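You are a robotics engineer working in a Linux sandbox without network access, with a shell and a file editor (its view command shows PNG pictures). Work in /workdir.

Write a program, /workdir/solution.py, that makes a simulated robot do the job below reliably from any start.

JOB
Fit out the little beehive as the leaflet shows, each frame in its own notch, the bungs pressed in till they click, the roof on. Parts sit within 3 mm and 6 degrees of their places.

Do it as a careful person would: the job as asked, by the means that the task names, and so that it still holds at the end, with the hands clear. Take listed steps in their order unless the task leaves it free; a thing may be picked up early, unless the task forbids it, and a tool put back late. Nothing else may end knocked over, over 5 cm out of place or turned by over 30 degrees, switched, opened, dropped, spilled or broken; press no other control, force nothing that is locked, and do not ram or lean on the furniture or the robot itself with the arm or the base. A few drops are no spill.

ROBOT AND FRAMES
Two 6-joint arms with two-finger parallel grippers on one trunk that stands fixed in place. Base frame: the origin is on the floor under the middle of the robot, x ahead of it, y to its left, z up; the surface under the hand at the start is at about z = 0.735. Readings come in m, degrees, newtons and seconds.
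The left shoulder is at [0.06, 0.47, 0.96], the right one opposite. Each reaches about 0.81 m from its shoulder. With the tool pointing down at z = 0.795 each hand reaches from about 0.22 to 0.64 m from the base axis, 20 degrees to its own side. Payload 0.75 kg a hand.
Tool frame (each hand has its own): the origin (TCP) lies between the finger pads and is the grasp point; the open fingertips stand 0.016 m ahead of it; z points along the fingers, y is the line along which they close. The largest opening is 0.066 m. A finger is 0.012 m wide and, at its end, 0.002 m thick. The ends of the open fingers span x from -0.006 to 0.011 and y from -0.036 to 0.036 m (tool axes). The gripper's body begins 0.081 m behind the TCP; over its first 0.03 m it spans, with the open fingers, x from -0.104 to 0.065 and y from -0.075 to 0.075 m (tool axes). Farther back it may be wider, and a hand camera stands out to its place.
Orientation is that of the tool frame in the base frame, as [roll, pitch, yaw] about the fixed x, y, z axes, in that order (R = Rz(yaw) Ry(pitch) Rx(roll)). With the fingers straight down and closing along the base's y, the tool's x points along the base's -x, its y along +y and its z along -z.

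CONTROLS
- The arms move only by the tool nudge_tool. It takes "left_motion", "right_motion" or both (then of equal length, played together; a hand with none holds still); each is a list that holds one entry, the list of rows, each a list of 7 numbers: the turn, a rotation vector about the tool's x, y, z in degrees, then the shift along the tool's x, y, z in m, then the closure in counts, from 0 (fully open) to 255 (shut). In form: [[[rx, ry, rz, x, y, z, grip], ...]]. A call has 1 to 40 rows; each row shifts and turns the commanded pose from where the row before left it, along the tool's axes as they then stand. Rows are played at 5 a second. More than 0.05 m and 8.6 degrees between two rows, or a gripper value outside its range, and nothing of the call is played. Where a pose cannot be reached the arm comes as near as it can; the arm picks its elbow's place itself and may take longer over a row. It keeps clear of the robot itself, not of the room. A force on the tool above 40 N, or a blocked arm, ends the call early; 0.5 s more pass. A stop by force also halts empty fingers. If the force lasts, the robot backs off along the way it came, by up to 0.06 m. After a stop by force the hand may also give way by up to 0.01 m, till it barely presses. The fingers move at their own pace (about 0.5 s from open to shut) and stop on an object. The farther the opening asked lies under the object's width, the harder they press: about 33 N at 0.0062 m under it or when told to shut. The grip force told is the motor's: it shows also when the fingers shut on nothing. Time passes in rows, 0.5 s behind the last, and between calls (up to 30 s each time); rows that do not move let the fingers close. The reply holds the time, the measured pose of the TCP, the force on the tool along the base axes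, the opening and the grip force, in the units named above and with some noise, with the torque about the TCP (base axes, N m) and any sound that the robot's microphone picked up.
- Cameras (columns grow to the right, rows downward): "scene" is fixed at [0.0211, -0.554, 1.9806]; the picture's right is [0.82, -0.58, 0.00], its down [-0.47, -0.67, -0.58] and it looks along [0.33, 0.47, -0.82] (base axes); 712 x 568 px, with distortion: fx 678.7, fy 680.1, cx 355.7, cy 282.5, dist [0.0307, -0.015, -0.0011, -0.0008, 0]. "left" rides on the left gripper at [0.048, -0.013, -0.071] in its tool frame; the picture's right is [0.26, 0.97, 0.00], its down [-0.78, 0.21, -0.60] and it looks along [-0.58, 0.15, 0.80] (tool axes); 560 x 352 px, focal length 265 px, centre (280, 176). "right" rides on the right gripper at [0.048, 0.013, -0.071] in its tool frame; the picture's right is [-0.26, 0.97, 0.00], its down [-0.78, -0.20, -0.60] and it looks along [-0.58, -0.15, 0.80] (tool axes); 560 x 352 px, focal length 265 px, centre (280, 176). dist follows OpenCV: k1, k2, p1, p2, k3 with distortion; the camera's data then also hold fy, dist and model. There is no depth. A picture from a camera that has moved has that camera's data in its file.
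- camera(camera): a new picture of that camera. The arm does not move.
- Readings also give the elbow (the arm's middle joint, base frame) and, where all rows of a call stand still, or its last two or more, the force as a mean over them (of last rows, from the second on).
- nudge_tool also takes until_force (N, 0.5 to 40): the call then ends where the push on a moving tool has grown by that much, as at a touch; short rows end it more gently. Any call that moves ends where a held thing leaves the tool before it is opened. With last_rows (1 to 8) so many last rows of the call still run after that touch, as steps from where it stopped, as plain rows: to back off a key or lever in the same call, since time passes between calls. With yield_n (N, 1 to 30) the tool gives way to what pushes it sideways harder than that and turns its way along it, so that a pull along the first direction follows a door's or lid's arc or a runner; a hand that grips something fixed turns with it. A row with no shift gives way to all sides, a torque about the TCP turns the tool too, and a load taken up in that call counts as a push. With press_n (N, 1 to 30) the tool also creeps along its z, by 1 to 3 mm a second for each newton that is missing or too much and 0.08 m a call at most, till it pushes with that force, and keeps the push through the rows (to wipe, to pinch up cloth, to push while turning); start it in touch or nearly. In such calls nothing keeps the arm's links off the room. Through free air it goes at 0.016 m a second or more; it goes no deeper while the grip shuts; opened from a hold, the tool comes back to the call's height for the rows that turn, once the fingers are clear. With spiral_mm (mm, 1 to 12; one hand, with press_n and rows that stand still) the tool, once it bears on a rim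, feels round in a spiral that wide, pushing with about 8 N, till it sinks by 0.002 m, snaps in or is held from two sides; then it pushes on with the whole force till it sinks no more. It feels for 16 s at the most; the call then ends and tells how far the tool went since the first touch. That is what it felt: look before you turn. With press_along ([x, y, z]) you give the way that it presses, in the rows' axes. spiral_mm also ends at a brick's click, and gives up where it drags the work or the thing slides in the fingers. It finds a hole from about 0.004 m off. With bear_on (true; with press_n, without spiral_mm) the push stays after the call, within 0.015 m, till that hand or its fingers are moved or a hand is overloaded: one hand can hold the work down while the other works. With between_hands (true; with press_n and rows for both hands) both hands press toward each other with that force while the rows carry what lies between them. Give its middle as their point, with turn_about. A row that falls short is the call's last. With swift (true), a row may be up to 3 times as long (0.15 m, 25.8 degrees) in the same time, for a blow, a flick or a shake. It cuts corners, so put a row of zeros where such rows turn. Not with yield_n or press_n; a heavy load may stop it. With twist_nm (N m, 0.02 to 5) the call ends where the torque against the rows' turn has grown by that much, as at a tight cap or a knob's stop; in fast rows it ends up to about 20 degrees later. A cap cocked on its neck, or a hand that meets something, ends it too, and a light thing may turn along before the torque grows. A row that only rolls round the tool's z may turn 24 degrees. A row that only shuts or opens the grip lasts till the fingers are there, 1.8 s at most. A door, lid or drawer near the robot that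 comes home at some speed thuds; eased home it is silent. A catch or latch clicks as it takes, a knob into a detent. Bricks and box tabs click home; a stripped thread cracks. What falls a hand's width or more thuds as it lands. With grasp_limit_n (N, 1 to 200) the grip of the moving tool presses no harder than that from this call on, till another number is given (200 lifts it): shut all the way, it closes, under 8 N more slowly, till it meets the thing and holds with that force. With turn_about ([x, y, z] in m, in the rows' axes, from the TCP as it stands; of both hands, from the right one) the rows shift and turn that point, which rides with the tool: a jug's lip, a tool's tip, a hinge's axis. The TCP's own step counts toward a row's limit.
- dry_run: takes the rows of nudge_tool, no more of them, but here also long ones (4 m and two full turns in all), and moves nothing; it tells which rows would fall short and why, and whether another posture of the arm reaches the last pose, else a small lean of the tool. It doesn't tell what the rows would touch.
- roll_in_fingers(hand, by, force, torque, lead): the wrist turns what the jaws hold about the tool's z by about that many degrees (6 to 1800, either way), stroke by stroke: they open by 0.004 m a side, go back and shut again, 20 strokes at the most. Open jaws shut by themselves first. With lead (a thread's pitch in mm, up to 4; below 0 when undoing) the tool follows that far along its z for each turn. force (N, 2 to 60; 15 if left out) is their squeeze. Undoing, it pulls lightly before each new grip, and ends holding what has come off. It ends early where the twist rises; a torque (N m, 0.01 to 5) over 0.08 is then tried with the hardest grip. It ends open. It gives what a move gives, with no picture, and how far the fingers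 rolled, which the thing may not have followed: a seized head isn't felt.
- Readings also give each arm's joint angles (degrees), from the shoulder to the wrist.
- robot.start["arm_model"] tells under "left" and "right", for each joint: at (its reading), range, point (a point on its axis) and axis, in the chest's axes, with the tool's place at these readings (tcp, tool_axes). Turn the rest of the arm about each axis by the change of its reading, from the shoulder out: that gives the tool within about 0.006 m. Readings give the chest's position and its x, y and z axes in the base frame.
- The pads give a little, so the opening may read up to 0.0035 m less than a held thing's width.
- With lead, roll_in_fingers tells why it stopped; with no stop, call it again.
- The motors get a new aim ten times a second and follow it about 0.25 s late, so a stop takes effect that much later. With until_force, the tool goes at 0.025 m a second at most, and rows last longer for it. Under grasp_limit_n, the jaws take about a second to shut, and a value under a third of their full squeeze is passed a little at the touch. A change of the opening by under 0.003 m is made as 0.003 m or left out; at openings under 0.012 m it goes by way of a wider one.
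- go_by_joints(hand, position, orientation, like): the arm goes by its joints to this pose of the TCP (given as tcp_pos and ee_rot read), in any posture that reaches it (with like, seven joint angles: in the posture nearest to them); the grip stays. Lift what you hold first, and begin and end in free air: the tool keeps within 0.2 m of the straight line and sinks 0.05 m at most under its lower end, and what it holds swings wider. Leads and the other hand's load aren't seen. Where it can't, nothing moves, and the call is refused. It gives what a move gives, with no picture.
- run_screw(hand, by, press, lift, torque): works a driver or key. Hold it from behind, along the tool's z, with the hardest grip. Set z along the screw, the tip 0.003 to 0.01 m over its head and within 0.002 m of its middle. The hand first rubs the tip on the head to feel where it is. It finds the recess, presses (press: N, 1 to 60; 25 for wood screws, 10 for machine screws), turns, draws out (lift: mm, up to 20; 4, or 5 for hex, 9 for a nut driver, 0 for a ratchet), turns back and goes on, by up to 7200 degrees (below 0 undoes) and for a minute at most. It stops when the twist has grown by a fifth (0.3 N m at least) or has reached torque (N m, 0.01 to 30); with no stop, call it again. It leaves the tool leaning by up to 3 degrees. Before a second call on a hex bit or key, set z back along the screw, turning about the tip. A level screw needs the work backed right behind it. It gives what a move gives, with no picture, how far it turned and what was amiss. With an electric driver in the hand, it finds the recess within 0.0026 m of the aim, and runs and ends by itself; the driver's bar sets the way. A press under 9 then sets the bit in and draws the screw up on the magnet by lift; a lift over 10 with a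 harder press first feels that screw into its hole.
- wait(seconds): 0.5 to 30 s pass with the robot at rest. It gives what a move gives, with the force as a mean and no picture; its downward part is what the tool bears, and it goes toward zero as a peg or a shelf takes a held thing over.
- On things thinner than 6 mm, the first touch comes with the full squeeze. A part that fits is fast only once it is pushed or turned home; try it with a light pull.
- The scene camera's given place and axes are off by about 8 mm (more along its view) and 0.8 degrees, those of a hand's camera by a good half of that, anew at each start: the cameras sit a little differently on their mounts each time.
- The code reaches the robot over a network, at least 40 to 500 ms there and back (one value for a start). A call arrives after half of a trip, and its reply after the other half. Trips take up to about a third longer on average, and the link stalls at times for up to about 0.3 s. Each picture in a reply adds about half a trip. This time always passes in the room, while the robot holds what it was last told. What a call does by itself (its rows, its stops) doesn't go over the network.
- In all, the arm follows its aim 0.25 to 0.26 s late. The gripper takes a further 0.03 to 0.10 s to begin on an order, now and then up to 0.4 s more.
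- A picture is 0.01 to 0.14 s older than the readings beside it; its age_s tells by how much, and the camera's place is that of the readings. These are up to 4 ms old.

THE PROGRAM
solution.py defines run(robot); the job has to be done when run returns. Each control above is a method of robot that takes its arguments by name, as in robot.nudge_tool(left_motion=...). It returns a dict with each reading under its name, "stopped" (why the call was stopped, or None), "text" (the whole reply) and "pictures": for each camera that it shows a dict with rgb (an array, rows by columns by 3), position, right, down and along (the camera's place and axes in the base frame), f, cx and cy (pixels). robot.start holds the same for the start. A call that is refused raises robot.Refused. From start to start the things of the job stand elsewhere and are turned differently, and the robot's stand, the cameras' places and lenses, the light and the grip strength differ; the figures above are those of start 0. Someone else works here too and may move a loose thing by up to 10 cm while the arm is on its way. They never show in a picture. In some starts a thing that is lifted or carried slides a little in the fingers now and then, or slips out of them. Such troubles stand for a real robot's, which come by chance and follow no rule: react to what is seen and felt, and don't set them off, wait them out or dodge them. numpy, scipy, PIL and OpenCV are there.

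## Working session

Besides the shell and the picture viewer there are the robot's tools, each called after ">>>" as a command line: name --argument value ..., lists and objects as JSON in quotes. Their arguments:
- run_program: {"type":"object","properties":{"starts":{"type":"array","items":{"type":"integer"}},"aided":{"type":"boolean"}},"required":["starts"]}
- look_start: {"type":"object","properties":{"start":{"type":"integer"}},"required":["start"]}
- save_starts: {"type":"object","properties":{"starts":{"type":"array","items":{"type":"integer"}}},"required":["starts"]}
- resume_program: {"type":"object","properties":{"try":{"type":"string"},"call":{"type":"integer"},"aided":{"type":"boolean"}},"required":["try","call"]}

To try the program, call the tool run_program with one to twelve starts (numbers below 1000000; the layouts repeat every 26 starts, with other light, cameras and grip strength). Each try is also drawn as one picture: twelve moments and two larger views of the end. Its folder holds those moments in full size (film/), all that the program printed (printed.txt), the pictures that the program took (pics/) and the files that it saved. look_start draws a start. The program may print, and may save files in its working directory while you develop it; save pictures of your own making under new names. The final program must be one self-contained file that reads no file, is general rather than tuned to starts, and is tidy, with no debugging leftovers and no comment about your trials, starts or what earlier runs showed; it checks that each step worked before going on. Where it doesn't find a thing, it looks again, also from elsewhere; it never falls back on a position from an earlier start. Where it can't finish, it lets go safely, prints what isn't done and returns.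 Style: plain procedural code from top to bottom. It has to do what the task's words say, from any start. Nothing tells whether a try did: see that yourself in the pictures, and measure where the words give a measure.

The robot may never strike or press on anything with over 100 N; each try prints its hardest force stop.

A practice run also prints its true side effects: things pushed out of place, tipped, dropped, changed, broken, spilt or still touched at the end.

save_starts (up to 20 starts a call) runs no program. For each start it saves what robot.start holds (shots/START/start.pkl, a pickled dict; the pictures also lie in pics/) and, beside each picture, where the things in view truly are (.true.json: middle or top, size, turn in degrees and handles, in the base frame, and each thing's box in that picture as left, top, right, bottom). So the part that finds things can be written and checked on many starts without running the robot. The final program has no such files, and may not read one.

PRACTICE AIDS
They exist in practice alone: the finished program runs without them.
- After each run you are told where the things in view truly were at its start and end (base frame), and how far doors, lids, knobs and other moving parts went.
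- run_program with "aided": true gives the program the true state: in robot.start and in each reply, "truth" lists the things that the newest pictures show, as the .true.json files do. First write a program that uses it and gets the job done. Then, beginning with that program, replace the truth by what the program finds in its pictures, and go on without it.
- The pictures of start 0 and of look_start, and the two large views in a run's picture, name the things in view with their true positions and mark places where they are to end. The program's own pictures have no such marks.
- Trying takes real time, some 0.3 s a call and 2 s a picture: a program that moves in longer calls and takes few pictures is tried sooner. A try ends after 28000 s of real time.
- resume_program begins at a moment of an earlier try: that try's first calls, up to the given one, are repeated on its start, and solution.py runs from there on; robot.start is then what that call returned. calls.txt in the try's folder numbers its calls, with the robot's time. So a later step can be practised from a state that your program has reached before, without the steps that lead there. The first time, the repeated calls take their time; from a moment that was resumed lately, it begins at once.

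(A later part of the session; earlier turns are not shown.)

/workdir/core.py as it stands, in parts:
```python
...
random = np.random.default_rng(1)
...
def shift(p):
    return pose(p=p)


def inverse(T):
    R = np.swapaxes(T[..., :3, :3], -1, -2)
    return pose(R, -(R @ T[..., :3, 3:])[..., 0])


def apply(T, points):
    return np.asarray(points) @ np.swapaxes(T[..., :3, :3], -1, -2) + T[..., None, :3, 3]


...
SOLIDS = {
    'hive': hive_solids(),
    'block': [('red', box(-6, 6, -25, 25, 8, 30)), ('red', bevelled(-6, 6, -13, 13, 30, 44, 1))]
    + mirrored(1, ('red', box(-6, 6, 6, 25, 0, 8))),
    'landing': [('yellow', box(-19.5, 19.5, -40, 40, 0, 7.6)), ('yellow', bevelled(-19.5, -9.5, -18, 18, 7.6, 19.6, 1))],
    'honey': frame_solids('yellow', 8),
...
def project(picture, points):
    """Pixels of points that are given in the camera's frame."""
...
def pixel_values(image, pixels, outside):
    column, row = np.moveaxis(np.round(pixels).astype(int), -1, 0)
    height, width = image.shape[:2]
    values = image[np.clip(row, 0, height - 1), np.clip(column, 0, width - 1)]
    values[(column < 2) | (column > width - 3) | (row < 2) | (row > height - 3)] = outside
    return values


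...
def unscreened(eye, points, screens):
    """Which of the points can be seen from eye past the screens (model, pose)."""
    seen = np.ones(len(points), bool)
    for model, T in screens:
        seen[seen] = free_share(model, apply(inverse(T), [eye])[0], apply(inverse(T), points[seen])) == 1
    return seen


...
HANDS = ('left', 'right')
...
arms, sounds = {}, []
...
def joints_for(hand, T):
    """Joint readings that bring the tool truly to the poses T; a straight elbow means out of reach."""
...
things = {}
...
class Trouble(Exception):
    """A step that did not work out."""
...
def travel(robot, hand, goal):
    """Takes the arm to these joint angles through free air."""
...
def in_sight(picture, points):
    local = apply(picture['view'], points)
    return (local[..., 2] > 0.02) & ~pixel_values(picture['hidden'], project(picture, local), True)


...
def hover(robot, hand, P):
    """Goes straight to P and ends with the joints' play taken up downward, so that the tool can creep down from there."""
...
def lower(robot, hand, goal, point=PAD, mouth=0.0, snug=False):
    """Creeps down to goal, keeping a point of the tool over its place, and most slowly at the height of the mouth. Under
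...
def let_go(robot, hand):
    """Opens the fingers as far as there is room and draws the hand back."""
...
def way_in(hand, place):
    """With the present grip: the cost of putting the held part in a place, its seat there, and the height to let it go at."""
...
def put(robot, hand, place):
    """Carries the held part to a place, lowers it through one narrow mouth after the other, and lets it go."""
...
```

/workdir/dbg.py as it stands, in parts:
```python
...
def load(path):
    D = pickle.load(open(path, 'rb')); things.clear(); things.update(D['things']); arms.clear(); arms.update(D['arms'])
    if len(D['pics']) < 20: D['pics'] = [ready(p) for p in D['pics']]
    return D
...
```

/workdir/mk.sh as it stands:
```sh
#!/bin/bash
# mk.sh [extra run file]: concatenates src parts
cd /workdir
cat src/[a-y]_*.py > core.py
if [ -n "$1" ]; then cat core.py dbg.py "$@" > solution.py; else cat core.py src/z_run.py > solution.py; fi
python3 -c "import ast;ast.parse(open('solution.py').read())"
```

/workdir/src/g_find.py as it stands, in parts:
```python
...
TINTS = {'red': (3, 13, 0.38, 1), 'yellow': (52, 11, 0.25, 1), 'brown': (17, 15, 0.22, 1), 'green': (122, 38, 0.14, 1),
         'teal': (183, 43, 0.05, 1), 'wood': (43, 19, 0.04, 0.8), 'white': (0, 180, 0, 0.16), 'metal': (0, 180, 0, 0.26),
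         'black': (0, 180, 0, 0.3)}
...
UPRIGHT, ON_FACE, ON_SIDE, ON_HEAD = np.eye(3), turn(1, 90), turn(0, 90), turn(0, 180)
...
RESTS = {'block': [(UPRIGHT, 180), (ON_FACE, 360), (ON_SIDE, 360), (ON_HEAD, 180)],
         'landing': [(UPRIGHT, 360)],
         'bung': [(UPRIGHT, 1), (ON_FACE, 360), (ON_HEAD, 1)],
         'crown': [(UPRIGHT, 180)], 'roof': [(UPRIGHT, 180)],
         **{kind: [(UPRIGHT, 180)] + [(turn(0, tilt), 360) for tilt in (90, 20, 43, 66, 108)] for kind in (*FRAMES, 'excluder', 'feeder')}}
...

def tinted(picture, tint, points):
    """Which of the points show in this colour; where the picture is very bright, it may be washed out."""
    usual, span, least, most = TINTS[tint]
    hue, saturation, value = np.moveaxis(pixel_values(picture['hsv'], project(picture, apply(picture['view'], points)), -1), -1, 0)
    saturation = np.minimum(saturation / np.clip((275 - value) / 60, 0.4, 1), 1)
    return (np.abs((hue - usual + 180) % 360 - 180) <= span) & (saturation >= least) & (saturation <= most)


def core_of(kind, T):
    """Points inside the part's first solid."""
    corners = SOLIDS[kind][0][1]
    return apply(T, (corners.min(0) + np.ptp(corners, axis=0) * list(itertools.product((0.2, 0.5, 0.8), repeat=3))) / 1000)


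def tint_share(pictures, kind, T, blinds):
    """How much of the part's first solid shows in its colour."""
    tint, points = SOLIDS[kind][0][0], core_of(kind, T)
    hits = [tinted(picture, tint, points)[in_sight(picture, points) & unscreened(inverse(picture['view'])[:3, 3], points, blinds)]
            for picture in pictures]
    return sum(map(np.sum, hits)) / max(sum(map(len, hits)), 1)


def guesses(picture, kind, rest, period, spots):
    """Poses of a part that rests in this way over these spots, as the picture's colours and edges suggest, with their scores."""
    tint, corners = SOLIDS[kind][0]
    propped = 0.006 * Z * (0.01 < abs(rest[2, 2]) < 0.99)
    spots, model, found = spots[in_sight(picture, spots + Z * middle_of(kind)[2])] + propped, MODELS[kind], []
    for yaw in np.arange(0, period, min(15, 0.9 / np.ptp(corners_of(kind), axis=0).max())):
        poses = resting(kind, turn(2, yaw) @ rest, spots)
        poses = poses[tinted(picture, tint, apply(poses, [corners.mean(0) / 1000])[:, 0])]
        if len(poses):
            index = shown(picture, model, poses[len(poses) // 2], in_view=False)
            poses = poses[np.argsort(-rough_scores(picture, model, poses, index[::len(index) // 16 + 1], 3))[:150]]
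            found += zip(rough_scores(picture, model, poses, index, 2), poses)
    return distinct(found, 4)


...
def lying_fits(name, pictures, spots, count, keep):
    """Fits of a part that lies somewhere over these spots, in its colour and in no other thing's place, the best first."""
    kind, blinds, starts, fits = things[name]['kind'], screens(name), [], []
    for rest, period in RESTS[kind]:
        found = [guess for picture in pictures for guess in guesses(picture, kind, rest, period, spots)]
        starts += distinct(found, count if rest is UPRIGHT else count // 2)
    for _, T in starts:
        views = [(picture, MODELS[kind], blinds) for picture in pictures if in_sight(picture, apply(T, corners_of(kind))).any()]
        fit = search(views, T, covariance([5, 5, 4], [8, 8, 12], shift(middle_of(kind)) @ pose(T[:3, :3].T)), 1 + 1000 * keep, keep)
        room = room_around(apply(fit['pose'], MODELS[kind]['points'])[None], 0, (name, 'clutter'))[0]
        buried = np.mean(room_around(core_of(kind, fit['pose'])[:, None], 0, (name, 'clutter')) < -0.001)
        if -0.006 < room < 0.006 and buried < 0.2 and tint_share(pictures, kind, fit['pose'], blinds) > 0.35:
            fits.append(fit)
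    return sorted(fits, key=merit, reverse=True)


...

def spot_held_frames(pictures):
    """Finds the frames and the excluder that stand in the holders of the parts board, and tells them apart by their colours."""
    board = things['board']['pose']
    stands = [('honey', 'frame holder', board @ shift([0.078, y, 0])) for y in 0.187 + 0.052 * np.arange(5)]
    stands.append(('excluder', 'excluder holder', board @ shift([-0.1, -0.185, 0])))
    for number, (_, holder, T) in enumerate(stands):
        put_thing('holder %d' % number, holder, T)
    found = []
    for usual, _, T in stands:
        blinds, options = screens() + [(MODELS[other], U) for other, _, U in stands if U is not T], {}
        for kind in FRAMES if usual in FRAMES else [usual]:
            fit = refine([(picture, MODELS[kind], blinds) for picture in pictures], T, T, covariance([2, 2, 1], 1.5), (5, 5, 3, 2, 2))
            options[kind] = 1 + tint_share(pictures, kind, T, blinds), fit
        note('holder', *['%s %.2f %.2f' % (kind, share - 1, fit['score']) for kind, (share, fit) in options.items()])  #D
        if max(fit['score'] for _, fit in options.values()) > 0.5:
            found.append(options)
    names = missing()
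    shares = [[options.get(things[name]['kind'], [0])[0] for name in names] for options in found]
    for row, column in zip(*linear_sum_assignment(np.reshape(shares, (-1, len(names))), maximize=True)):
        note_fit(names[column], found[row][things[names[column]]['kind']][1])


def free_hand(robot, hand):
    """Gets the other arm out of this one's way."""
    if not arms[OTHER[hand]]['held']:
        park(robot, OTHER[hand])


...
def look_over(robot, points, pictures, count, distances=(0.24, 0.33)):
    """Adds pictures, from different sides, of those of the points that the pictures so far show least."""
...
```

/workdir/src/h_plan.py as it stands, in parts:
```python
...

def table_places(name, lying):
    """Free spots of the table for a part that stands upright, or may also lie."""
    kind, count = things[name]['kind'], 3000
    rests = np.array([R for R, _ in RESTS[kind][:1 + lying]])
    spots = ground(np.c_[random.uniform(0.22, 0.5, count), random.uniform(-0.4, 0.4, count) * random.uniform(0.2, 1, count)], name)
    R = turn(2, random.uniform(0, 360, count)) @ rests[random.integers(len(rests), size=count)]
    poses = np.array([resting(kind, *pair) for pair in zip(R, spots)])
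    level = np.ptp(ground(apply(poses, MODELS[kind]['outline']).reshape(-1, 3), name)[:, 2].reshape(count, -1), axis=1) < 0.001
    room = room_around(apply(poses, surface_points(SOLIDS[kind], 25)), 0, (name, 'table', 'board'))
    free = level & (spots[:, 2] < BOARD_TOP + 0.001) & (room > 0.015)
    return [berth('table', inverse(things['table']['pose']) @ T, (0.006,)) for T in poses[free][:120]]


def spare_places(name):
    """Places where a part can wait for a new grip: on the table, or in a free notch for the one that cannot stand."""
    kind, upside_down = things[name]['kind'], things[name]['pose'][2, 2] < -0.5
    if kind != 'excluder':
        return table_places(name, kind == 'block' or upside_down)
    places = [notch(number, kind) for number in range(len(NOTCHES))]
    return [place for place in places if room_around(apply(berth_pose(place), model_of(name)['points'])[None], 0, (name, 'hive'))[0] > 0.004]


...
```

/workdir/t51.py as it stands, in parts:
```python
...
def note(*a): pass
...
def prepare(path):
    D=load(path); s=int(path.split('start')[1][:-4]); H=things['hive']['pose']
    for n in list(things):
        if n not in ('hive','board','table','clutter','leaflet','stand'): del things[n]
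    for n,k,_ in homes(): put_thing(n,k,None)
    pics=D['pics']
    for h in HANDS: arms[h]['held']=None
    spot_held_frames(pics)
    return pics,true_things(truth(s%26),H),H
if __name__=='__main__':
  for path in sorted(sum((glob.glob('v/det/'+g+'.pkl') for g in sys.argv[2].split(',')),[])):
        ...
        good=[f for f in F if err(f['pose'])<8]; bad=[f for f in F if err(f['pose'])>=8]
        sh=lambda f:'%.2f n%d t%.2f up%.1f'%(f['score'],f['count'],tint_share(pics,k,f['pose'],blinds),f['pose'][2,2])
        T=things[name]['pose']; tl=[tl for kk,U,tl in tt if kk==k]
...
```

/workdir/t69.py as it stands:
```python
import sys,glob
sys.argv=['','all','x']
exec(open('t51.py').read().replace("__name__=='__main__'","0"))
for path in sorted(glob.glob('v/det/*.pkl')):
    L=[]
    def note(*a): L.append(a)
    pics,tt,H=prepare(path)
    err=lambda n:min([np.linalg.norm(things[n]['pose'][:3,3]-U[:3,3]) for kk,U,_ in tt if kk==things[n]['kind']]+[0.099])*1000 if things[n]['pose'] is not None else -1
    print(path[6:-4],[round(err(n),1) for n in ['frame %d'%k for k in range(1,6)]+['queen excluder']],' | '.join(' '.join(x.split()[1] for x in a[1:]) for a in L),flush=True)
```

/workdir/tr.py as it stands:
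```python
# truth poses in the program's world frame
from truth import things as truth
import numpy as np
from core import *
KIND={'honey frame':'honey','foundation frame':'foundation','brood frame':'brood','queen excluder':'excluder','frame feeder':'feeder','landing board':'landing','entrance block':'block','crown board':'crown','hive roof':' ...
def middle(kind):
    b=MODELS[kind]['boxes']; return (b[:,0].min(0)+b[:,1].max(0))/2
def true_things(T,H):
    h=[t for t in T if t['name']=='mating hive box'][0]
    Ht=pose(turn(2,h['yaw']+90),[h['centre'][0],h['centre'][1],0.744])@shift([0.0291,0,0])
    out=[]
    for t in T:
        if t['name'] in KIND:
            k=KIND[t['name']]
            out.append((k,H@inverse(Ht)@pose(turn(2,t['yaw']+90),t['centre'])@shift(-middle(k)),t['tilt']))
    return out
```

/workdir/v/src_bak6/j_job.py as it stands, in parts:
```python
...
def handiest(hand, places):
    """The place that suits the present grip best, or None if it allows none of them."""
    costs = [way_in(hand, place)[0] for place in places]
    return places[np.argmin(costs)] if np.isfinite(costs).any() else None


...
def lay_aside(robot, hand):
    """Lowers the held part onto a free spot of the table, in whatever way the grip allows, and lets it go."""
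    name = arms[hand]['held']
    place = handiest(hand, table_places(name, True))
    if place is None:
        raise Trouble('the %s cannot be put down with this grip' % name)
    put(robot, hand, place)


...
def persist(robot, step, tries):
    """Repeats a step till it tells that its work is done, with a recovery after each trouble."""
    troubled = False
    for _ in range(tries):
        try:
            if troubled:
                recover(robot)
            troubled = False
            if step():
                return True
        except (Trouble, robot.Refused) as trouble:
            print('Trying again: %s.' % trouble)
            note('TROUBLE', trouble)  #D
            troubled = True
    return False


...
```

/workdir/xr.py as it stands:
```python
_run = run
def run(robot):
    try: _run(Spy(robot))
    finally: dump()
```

```bash
cd /workdir && mkdir -p v/src_bak7 && cp src/* v/src_bak7/ && python3 - <<'EOF'
import re
def sub(path, a, b):
    s=open(path).read(); assert s.count(a)==1,(path,a,s.count(a)); open(path,'w').write(s.replace(a,b))
g='src/g_find.py'
sub(g,'''def spot_held_frames(pictures):
    """Finds the frames and the excluder that stand in the holders of the parts board, and tells them apart by their colours."""
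''','''def spot_held_frames(robot, pictures):
    """Finds the frames and the excluder that stand in the holders of the parts board, and tells them apart by their
    colours in the hands' pictures, which have the least glare."""
''')
sub(g,'''    found = []
    for usual, _, T in stands:
''','''    pictures = pictures + look_over(robot, np.vstack([core_of(usual, T) for usual, _, T in stands[:-1]]), [], 2)
    close, found = [picture for picture in pictures if 'q' in picture], []
    for usual, _, T in stands:
''')
sub(g,"options[kind] = 1 + tint_share(pictures, kind, T, blinds), fit","options[kind] = 1 + tint_share(close, kind, T, blinds), fit")
sub(g,"    spot_held_frames(pictures)\n","    spot_held_frames(robot, pictures)\n")
h='src/h_plan.py'
sub(h,'''def table_places(name, lying):
    """Free spots of the table for a part that stands upright, or may also lie."""
    kind, count = things[name]['kind'], 3000
    rests = np.array([R for R, _ in RESTS[kind][:1 + lying]])
''','''def table_places(name, rests):
    """Free spots of the table for a part that rests in one of these ways."""
    kind, count = things[name]['kind'], 3000
''')
sub(h,"@ rests[random.integers(len(rests), size=count)]","@ random.choice(rests, count)")
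sub(h,"        return table_places(name, kind == 'block' or upside_down)\n","        return table_places(name, [R for R, _ in RESTS[kind][:2 if kind == 'block' or upside_down else 1]])\n")
j='src/j_job.py'
sub(j,'''    """Lowers the held part onto a free spot of the table, in whatever way the grip allows, and lets it go."""
    name = arms[hand]['held']
    place = handiest(hand, table_places(name, True))
    if place is None:
        raise Trouble('the %s cannot be put down with this grip' % name)
    put(robot, hand, place)
''','''    """Lowers the held part by feel onto a free spot of the table, in whatever way the grip allows, and lets it go."""
    name = arms[hand]['held']
    steady, hanging = [R for R, _ in RESTS[things[name]['kind']][:2]], [ON_HEAD @ things[name]['in tool'][:3, :3]]
    place = handiest(hand, table_places(name, steady)) or handiest(hand, table_places(name, hanging))
    if place is None:
        raise Trouble('the %s cannot be put down with this grip' % name)
    goal = things['table']['pose'] @ way_in(hand, place)[1] @ inverse(things[name]['in tool'])
    note('LAY ASIDE', name, goal)  #D
    free_hand(robot, hand)
    travel(robot, hand, joints_for(hand, shift(0.03 * Z) @ goal))
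    hover(robot, hand, shift(0.018 * Z) @ goal)
    lower(robot, hand, shift(-0.002 * Z) @ goal)
    let_go(robot, hand)
''')
sub(j,"except (Trouble, robot.Refused) as trouble:","except (Trouble, ValueError, robot.Refused) as trouble:")
sub('t51.py',"    spot_held_frames(pics)\n","    global look_over\n    look_over=lambda *a:[]\n    spot_held_frames(None,pics)\n")
EOF
./mk.sh xr.py; python3 -c "
import numpy as np
r=np.random.default_rng(1); print(r.choice([np.eye(3),2*np.eye(3)],4).shape)"
python3 t69.py | sed 's/np.float64//g; s/[()]//g' | cut -c1-170 | grep -v "0.00 1.00 0.00 | 0.00 1.00 0.00 | 1.00 0.00 0.00 | 1.00 0.00 0.00 | 0.00 0.00 1.00"
```

```text
(4, 3, 3)
019_start0 [1.7, 99.0, 99.0, 1.3, 1.3, 1.1] 0.00 0.00 0.00 | 0.00 1.00 0.00 | 1.00 0.00 0.00 | 0.67 0.00 0.00 | 0.00 0.67 0.26 | 1.00
019_start10 [1.2, 1.1, 1.8, 0.8, 0.7, 1.3] 0.00 0.00 0.00 | 0.00 1.00 0.00 | 1.00 0.00 0.00 | 1.00 0.00 0.00 | 0.00 0.00 1.00 | 1.00
019_start13 [2.2, 0.9, 2.1, 1.0, 2.0, 1.4] 0.00 0.00 0.00 | 0.00 1.00 0.00 | 1.00 0.00 0.00 | 1.00 0.00 0.00 | 0.00 0.00 0.63 | 0.91
019_start14 [0.5, 0.1, 0.6, 0.4, 0.6, 1.6] 0.00 0.00 0.00 | 0.00 1.00 0.00 | 1.00 0.00 0.00 | 1.00 0.00 0.00 | 0.00 0.00 1.00 | 0.94
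019_start17 [0.4, 0.9, 0.5, 0.4, 0.7, 0.7] 0.00 1.00 0.00 | 0.00 1.00 0.00 | 1.00 0.00 0.00 | 1.00 0.00 0.00 | 0.00 0.28 0.56 | 1.00
019_start20 [1.5, 0.5, 0.2, 1.0, 1.5, 1.3] 0.00 0.00 0.00 | 0.00 0.89 0.00 | 1.00 0.00 0.00 | 1.00 0.00 0.00 | 0.00 0.00 1.00 | 1.00
019_start21 [1.0, 0.8, 0.8, 0.4, 0.9, 1.6] 0.00 1.00 0.00 | 0.00 1.00 0.00 | 1.00 0.00 0.00 | 1.00 0.00 0.00 | 0.00 0.00 0.71 | 1.00
019_start23 [0.4, 99.0, 99.0, 0.9, 0.3, 1.2] 0.00 0.00 0.00 | 0.00 1.00 0.00 | 1.00 0.00 0.00 | 1.00 0.00 0.00 | 0.00 0.67 0.30 | 1.00
019_start3 [0.6, 0.5, 0.2, 0.4, 0.1, 1.0] 0.00 0.89 0.00 | 0.00 1.00 0.00 | 1.00 0.00 0.00 | 1.00 0.00 0.00 | 0.00 0.00 1.00 | 1.00
032_start2 [3.3, 2.7, 4.1, 2.7, 3.3, 1.4] 0.00 1.00 0.00 | 0.00 0.92 0.00 | 0.98 0.00 0.00 | 1.00 0.00 0.00 | 0.00 0.00 1.00 | 0.86
032_start3 [0.7, 0.6, 1.9, 0.5, 0.3, 0.7] 0.00 0.99 0.00 | 0.00 1.00 0.00 | 1.00 0.00 0.00 | 1.00 0.00 0.00 | 0.00 0.00 1.00 | 1.00
032_start4 [0.4, 1.1, 0.9, 1.1, 0.2, 1.2] 0.00 0.12 0.42 | 0.00 0.17 0.39 | 0.95 0.00 0.00 | 1.00 0.00 0.00 | 0.00 0.00 1.00 | 0.94
032_start9 [2.2, 1.2, 2.1, 1.5, 2.8, 1.5] 0.00 0.96 0.00 | 0.00 0.94 0.00 | 1.00 0.00 0.00 | 1.00 0.00 0.00 | 0.00 0.00 1.00 | 0.97
033_start1 [1.3, 0.5, 0.7, 0.8, 0.5, 1.6] 0.00 1.00 0.00 | 0.00 1.00 0.00 | 1.00 0.00 0.00 | 1.00 0.00 0.00 | 0.00 0.22 0.67 | 0.93
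033_start2 [3.2, 2.7, 3.9, 2.7, 3.4, 1.6] 0.00 1.00 0.00 | 0.00 0.92 0.00 | 1.00 0.00 0.00 | 1.00 0.00 0.00 | 0.00 0.00 1.00 | 0.86
033_start3 [0.3, 0.8, 0.3, 0.5, 0.4, 0.9] 0.00 0.89 0.00 | 0.00 0.91 0.00 | 1.00 0.00 0.00 | 1.00 0.00 0.00 | 0.00 0.00 1.00 | 1.00
033_start9 [1.5, 2.3, 1.5, 1.4, 1.7, 1.3] 0.00 0.97 0.00 | 0.00 0.95 0.00 | 1.00 0.00 0.00 | 1.00 0.00 0.00 | 0.00 0.00 1.00 | 1.00
037_start23 [1.1, 0.2, 1.3, 0.4, 1.2, 1.5] 0.00 1.00 0.00 | 0.00 1.00 0.00 | 1.00 0.00 0.00 | 1.00 0.00 0.00 | 0.00 0.45 0.52 | 0.97
037_start8 [0.6, 1.3, 1.2, 0.4, 0.3, 1.1] 0.00 1.00 0.00 | 0.00 0.94 0.00 | 0.97 0.00 0.00 | 1.00 0.00 0.00 | 0.00 0.00 1.00 | 1.00
040_start31 [0.3, 0.5, 99.0, 0.3, 0.7, 1.0] 0.00 1.00 0.00 | 0.00 0.98 0.00 | 1.00 0.00 0.00 | 1.00 0.00 0.00 | 0.00 0.00 1.00 | 1.00
040_start34 [1.0, 0.3, 0.2, 0.4, 0.5, 0.9] 0.07 0.60 0.00 | 0.02 0.89 0.00 | 0.98 0.00 0.00 | 0.93 0.00 0.00 | 0.00 0.00 1.00 | 0.95
040_start38 [0.7, 0.9, 0.7, 0.9, 1.3, 1.7] 0.00 0.89 0.00 | 0.00 0.93 0.00 | 1.00 0.00 0.00 | 1.00 0.00 0.00 | 0.00 0.00 1.00 | 1.00
040_start40 [0.4, 0.4, 0.4, 0.4, 0.7, 0.7] 0.00 1.00 0.00 | 0.00 1.00 0.00 | 0.93 0.00 0.00 | 1.00 0.00 0.00 | 0.00 0.00 1.00 | 1.00
040_start41 [2.3, 2.0, 3.1, 1.7, 1.9, 1.1] 0.04 0.92 0.00 | 0.00 0.98 0.00 | 1.00 0.00 0.00 | 1.00 0.00 0.00 | 0.00 0.00 1.00 | 1.00
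040_start42 [0.9, 1.2, 0.5, 0.5, 1.1, 1.5] 0.00 1.00 0.00 | 0.00 1.00 0.00 | 1.00 0.00 0.00 | 0.86 0.00 0.00 | 0.00 0.11 0.68 | 0.94
040_start43 [1.4, 0.8, 1.9, 0.6, 0.9, 0.8] 0.00 1.00 0.00 | 0.00 1.00 0.00 | 0.87 0.00 0.00 | 1.00 0.00 0.00 | 0.00 0.00 1.00 | 1.00
```

```bash
cd /workdir && cat > t71.py <<'EOF'
import sys,glob
sys.argv=['','all','x']
exec(open('t51.py').read().replace("__name__=='__main__'","0"))
tiles=[]
for path in ['019_start0','019_start23','032_start4','037_start23','040_start34','040_start42']:
    D=load('v/det/'+path+'.pkl')
    for n in list(things):
        if n not in ('hive','board','table','clutter','leaflet','stand'): del things[n]
    for h in HANDS: arms[h]['held']=None
    Ts=[things['board']['pose']@shift([0.078,y,0]) for y in 0.187+0.052*np.arange(5)]
    row=[]
    for p in D['pics']:
        if 'q' not in p: continue
        pts=core_of('honey',Ts[4 if path[:3]!='032' else 1]); s=in_sight(p,pts)
        if s.sum()<5: continue
        out=[]
        for T in Ts:
            pts=core_of('honey',T); s=in_sight(p,pts)
            v=pixel_values(p['rgb'].astype(float),project(p,apply(p['view'],pts)),0)[s]
            out.append(np.median(v,0).astype(int).tolist() if len(v) else None)
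        print(path,p['camera'],out)
        row.append(cv2.resize(p['rgb'][...,::-1],(400,252)))
    row=(row+[np.zeros((252,400,3),np.uint8)]*3)[:3]; tiles.append(np.hstack(row))
cv2.imwrite('v/m.png',np.vstack(tiles))
EOF
python3 t71.py
```

```text
019_start0 left [None, [253, 255, 255], [248, 245, 200], [247, 247, 212], [212, 203, 204]]
019_start23 left [None, [255, 255, 255], [255, 245, 183], [255, 250, 206], [220, 208, 208]]
032_start4 left [[255, 247, 235], [255, 248, 237], [254, 227, 121], [255, 227, 117], [175, 116, 87]]
032_start4 left [[252, 240, 228], [238, 225, 212], [223, 187, 72], None, None]
032_start4 left [[255, 242, 231], [253, 241, 230], [245, 215, 97], [242, 211, 92], [103, 56, 32]]
037_start23 left [None, [236, 236, 235], [233, 222, 145], [232, 222, 147], [178, 137, 117]]
037_start23 left [None, [255, 255, 255], [255, 249, 177], [255, 248, 191], [211, 193, 192]]
040_start34 left [[212, 209, 203], [215, 216, 213], [215, 205, 148], [214, 203, 141], [169, 129, 99]]
040_start42 left [[252, 255, 255], [254, 255, 254], [254, 253, 208], [252, 251, 203], [209, 190, 178]]
040_start42 left [[255, 255, 255], [255, 255, 255], [255, 255, 221], [255, 255, 229], [235, 214, 202]]
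040_start42 left [None, None, None, [248, 248, 201], [195, 157, 126]]
040_start42 left [[255, 255, 255], [254, 255, 255], [253, 253, 204], [254, 254, 213], [207, 176, 148]]
```

View /workdir/v/m.png

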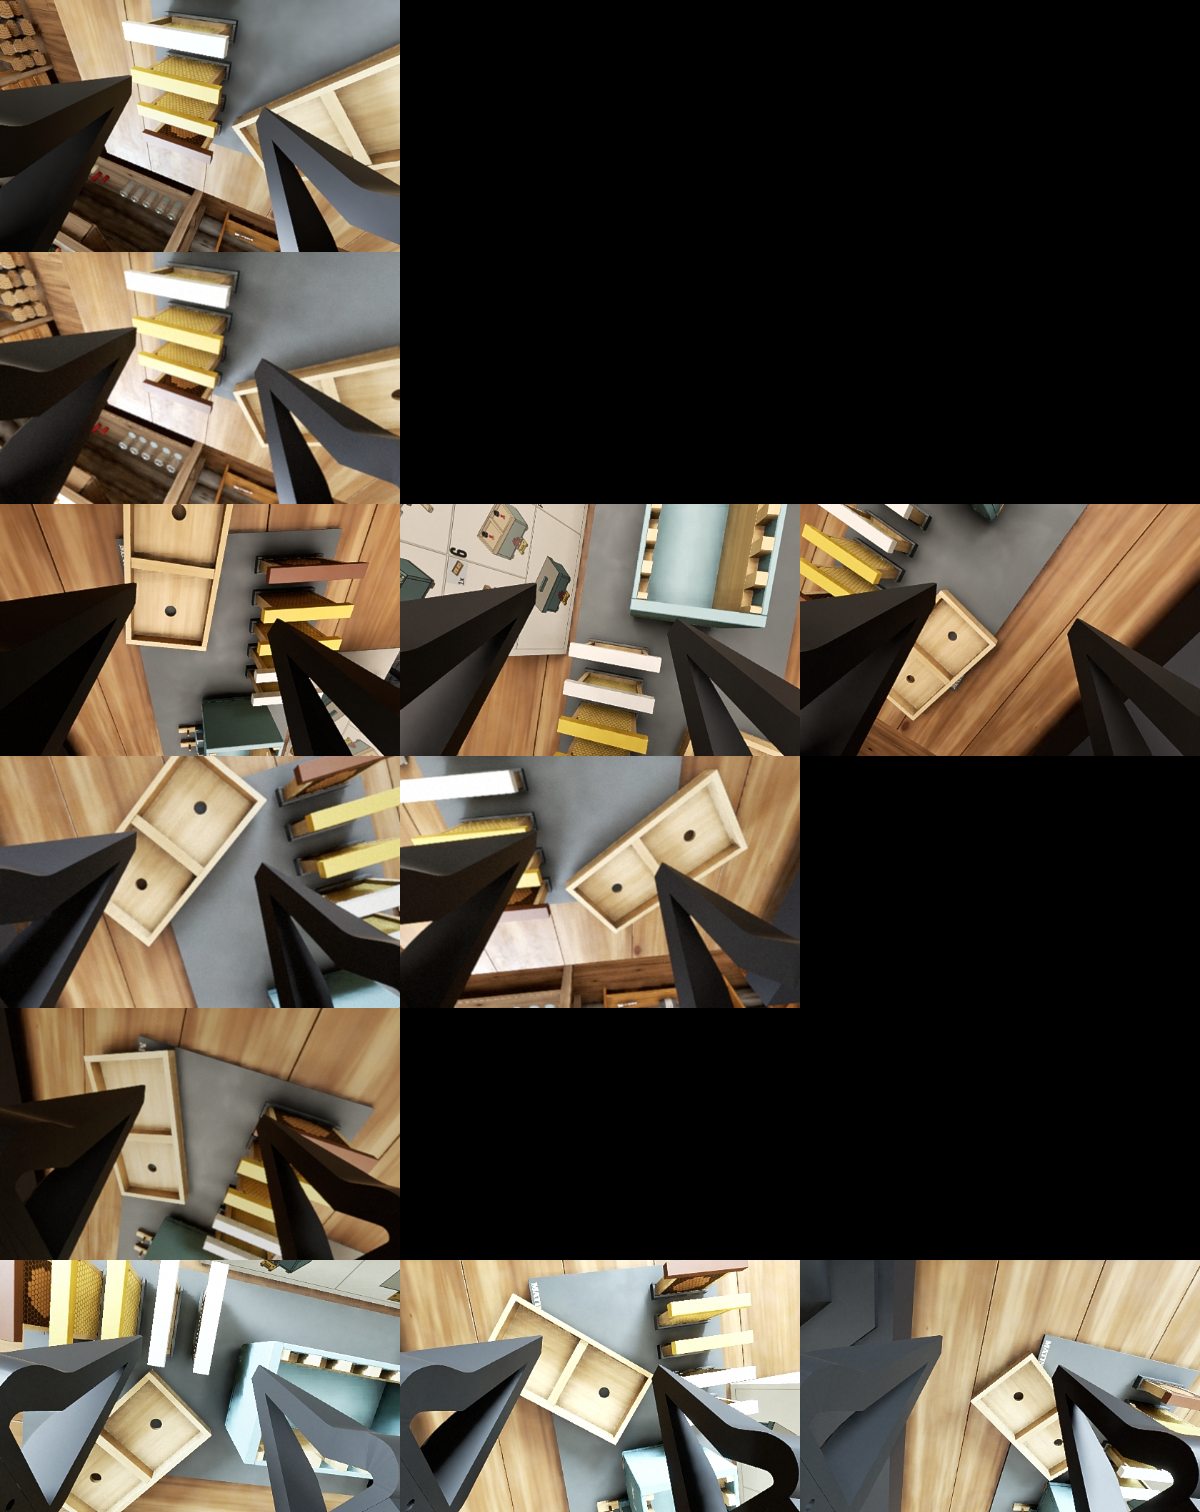

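```bash
cd /workdir && python3 - <<'EOF'
def sub(path, a, b):
    s=open(path).read(); assert s.count(a)==1,(path,a,s.count(a)); open(path,'w').write(s.replace(a,b))
g='src/g_find.py'
sub(g,'''def tinted(picture, tint, points):
    """Which of the points show in this colour; where the picture is very bright, it may be washed out."""
    usual, span, least, most = TINTS[tint]
    hue, saturation, value = np.moveaxis(pixel_values(picture['hsv'], project(picture, apply(picture['view'], points)), -1), -1, 0)
''','''def colours_at(picture, points):
    return pixel_values(picture['hsv'], project(picture, apply(picture['view'], points)), -1)


def tinted(colours, kind):
    """Which of the colours suit the part's first solid; very bright ones may be washed out."""
    (usual, span, least, most), (hue, saturation, value) = TINTS[SOLIDS[kind][0][0]], colours.T
''')
sub(g,'''def tint_share(pictures, kind, T, blinds):
    """How much of the part's first solid shows in its colour."""
    tint, points = SOLIDS[kind][0][0], core_of(kind, T)
    hits = [tinted(picture, tint, points)[in_sight(picture, points) & unscreened(inverse(picture['view'])[:3, 3], points, blinds)]
            for picture in pictures]
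    return sum(map(np.sum, hits)) / max(sum(map(len, hits)), 1)
''','''def core_colours(pictures, kind, T, blinds):
    """The colours in which the pictures show the part's first solid."""
    points = core_of(kind, T)
    return np.vstack([colours_at(picture, points)[in_sight(picture, points) & unscreened(inverse(picture['view'])[:3, 3], points, blinds)]
                      for picture in pictures])


def mean_of(values):
    return values.sum() / max(len(values), 1)
''')
sub(g,"    tint, corners = SOLIDS[kind][0]\n    propped = 0.006 * Z * (0.01 < abs(rest[2, 2]) < 0.99)\n","    core, propped = SOLIDS[kind][0][1].mean(0) / 1000, 0.006 * Z * (0.01 < abs(rest[2, 2]) < 0.99)\n")
sub(g,"poses = poses[tinted(picture, tint, apply(poses, [corners.mean(0) / 1000])[:, 0])]","poses = poses[tinted(colours_at(picture, apply(poses, [core])[:, 0]), kind)]")
sub(g,"and tint_share(pictures, kind, fit['pose'], blinds) > 0.35:","and mean_of(tinted(core_colours(pictures, kind, fit['pose'], blinds), kind)) > 0.35:")
sub(g,'''and tells them apart by their
    colours in the hands' pictures, which have the least glare."""''','''and tells them apart by their
    colours in the hands' pictures. Even in glare, the brood frame's bar is the darkest."""''')
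sub(g,'''        for kind in FRAMES if usual in FRAMES else [usual]:
''','''        colours = core_colours(close, usual, T, blinds)
        for kind in FRAMES if usual in FRAMES else [usual]:
''')
sub(g,"options[kind] = 1 + tint_share(close, kind, T, blinds), fit","options[kind] = 3 + mean_of(tinted(colours, kind) + (kind == 'brood') * (200 - colours[:, 2]) / 50), fit")
sub(g,"share - 1, fit","share - 3, fit")
sub('t51.py',"tint_share(pics,k,f['pose'],blinds)","mean_of(tinted(core_colours(pics,k,f['pose'],blinds),k))")
EOF
./mk.sh xr.py; python3 t69.py | sed 's/np.float64//g; s/[()]//g' | cut -c1-170 | awk '{print $1,$2,$3,$4,$5,$6,$7,"|",$9,$10,"|",$13,$14,"|",$16,$18,"|",$25,$26}'
```

```text
019_start0 [1.7, 99.0, 99.0, 1.3, 1.3, 1.1] | 0.00 0.00 | 1.00 -1.09 | 1.00 -0.86 | 0.67 0.65
019_start1 [1.6, 0.6, 0.5, 0.2, 0.5, 1.3] | 1.00 -0.63 | 1.00 -0.58 | 1.00 -0.21 | 0.00 2.53
019_start10 [1.2, 1.1, 1.8, 0.8, 0.7, 1.3] | 0.00 0.00 | 1.00 -0.88 | 1.00 -0.88 | 0.00 1.65
019_start13 [2.2, 0.9, 2.1, 1.0, 2.0, 1.4] | 0.00 0.00 | 1.00 -0.64 | 1.00 -0.39 | 0.00 1.81
019_start14 [0.5, 0.1, 0.6, 0.4, 0.6, 1.6] | 0.00 0.00 | 1.00 -1.05 | 1.00 -0.72 | 0.00 2.09
019_start17 [0.4, 0.9, 0.5, 0.4, 0.7, 0.7] | 1.00 -1.09 | 1.00 -1.09 | 1.00 -1.04 | 0.28 1.04
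019_start20 [1.5, 0.5, 0.2, 1.0, 1.5, 1.3] | 0.00 0.00 | 0.89 -0.85 | 1.00 -0.94 | 0.00 1.33
019_start21 [1.0, 0.8, 0.8, 0.4, 0.9, 1.6] | 1.00 -1.09 | 1.00 -1.09 | 1.00 -0.97 | 0.00 1.51
019_start23 [0.4, 99.0, 99.0, 0.9, 0.3, 1.2] | 0.00 0.00 | 1.00 -1.09 | 1.00 -0.97 | 0.67 0.53
019_start3 [0.6, 0.5, 0.2, 0.4, 0.1, 1.0] | 0.89 -0.51 | 1.00 -0.65 | 1.00 -0.67 | 0.00 2.20
019_start5 [0.8, 0.9, 99.0, 0.4, 0.6, 0.8] | 1.00 -1.10 | 1.00 -1.09 | 1.00 -0.92 | 0.00 1.74
019_start8 [0.8, 0.6, 0.9, 0.4, 1.0, 1.0] | 1.00 -1.07 | 1.00 -1.05 | 1.00 -0.83 | 0.00 2.15
032_start2 [3.3, 2.7, 4.1, 2.7, 3.3, 1.4] | 1.00 -0.39 | 0.92 -0.69 | 0.98 -0.78 | 0.00 1.73
032_start3 [0.7, 0.6, 1.9, 0.5, 0.3, 0.7] | 0.99 -0.64 | 1.00 -0.63 | 1.00 -0.49 | 0.00 2.08
032_start4 [0.4, 1.1, 0.9, 1.1, 0.2, 1.2] | 0.12 -0.42 | 0.17 -0.46 | 0.95 -0.55 | 0.00 1.92
032_start7 [0.6, 0.8, 0.7, 0.7, 0.6, 0.7] | 1.00 -1.06 | 1.00 -1.08 | 1.00 -1.06 | 0.00 1.32
032_start9 [2.2, 1.2, 2.1, 1.5, 2.8, 1.5] | 0.96 -0.90 | 0.94 -0.91 | 1.00 -0.89 | 0.00 1.30
033_start0 [1.9, 1.5, 2.4, 2.0, 2.4, 1.2] | 1.00 -0.97 | 1.00 -1.02 | 1.00 -0.89 | 0.00 1.22
033_start1 [1.3, 0.5, 0.7, 0.8, 0.5, 1.6] | 1.00 -0.60 | 1.00 -0.44 | 1.00 -0.35 | 0.22 1.89
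033_start2 [3.2, 2.7, 3.9, 2.7, 3.4, 1.6] | 1.00 -0.68 | 0.92 -0.89 | 1.00 -0.97 | 0.00 1.50
033_start3 [0.3, 0.8, 0.3, 0.5, 0.4, 0.9] | 0.89 -0.46 | 0.91 -0.57 | 1.00 -0.57 | 0.00 1.69
033_start9 [1.5, 2.3, 1.5, 1.4, 1.7, 1.3] | 0.97 -0.93 | 0.95 -0.95 | 1.00 -0.95 | 0.00 1.52
037_start10 [1.1, 1.0, 1.7, 0.7, 1.1, 1.4] | 1.00 -0.84 | 1.00 -0.84 | 1.00 -0.89 | 0.00 1.23
037_start13 [1.7, 1.2, 3.1, 1.0, 1.9, 0.9] | 1.00 -0.78 | 1.00 -0.73 | 1.00 -0.61 | 0.00 1.45
037_start14 [1.1, 0.9, 0.4, 0.8, 0.9, 1.3] | 1.00 -0.87 | 1.00 -0.92 | 1.00 -0.70 | 0.00 2.12
037_start20 [0.8, 0.7, 0.5, 0.7, 1.1, 1.3] | 1.00 -1.05 | 1.00 -1.09 | 1.00 -1.08 | 0.00 1.81
037_start21 [1.6, 1.2, 1.7, 1.1, 2.0, 1.2] | 1.00 -1.00 | 1.00 -0.99 | 1.00 -0.97 | 0.00 1.26
037_start23 [1.1, 0.2, 1.3, 0.4, 1.2, 1.5] | 1.00 -0.61 | 1.00 -0.80 | 1.00 -0.79 | 0.45 0.71
037_start6 [0.6, 0.7, 1.3, 0.7, 0.8, 1.1] | 1.00 -0.43 | 1.00 -0.46 | 1.00 -0.12 | 0.00 2.17
037_start8 [0.6, 1.3, 1.2, 0.4, 0.3, 1.1] | 1.00 -0.60 | 0.94 -0.63 | 0.97 -0.69 | 0.00 1.54
040_start30 [1.2, 0.5, 1.9, 0.3, 1.7, 1.1] | 1.00 -0.60 | 1.00 -0.71 | 1.00 -0.49 | 0.00 2.25
040_start31 [0.3, 0.5, 99.0, 0.3, 0.7, 1.0] | 1.00 -0.50 | 0.98 -0.59 | 1.00 -0.54 | 0.00 1.91
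040_start33 [0.6, 0.2, 0.4, 0.3, 0.9, 1.1] | 1.00 -0.92 | 1.00 -0.93 | 1.00 -0.95 | 0.00 1.00
040_start34 [1.0, 0.3, 0.2, 0.4, 0.5, 0.9] | 0.60 0.26 | 0.89 -0.20 | 0.98 -0.23 | 0.00 1.71
040_start37 [1.2, 0.7, 0.7, 0.4, 1.2, 0.6] | 1.00 -0.53 | 1.00 -0.59 | 1.00 -0.59 | 0.00 1.94
040_start38 [0.7, 0.9, 0.7, 0.9, 1.3, 1.7] | 0.89 -0.85 | 0.93 -1.01 | 1.00 -1.06 | 0.00 1.21
040_start40 [0.4, 0.4, 0.4, 0.4, 0.7, 0.7] | 1.00 -0.53 | 1.00 -0.58 | 0.93 -0.51 | 0.00 1.54
040_start41 [2.3, 2.0, 3.1, 1.7, 1.9, 1.1] | 0.92 -0.86 | 0.98 -1.04 | 1.00 -0.92 | 0.00 1.64
040_start42 [0.9, 1.2, 0.5, 0.5, 1.1, 1.5] | 1.00 -1.09 | 1.00 -1.09 | 1.00 -1.06 | 0.11 0.56
040_start43 [1.4, 0.8, 1.9, 0.6, 0.9, 0.8] | 1.00 -0.39 | 1.00 -0.52 | 0.87 -0.55 | 0.00 1.13
040_start44 [2.1, 1.0, 2.4, 1.0, 1.8, 0.8] | 1.00 -0.99 | 1.00 -1.04 | 1.00 -0.94 | 0.00 1.72
040_start53 [1.0, 0.9, 0.8, 1.2, 1.4, 1.0] | 1.00 -0.93 | 1.00 -0.94 | 1.00 -0.88 | 0.00 1.70
```

```bash
cd /workdir && sed -i "s/'white': (0, 180, 0, 0.16)/'white': (0, 180, 0, 0.22)/" src/g_find.py && ./mk.sh xr.py && export OMP_NUM_THREADS=1 OPENBLAS_NUM_THREADS=1 && (timeout 560 python3 t51.py all '040*' > v/a.txt 2>&1 & timeout 560 python3 t51.py all '037*,032*' > v/b.txt 2>&1; wait); cat v/a.txt v/b.txt | awk '{e=$5; if ($4=="NOT" || e>3.5) print}' | cut -c1-200; wc -l v/a.txt v/b.txt
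```

```text
040_start31 block 6s NOT FOUND | good ['0.52 n251 t0.99 up1.0'] bad ['0.47 n220 t0.06 up1.0']
   51 v/a.txt
   51 v/b.txt
  102 total
```

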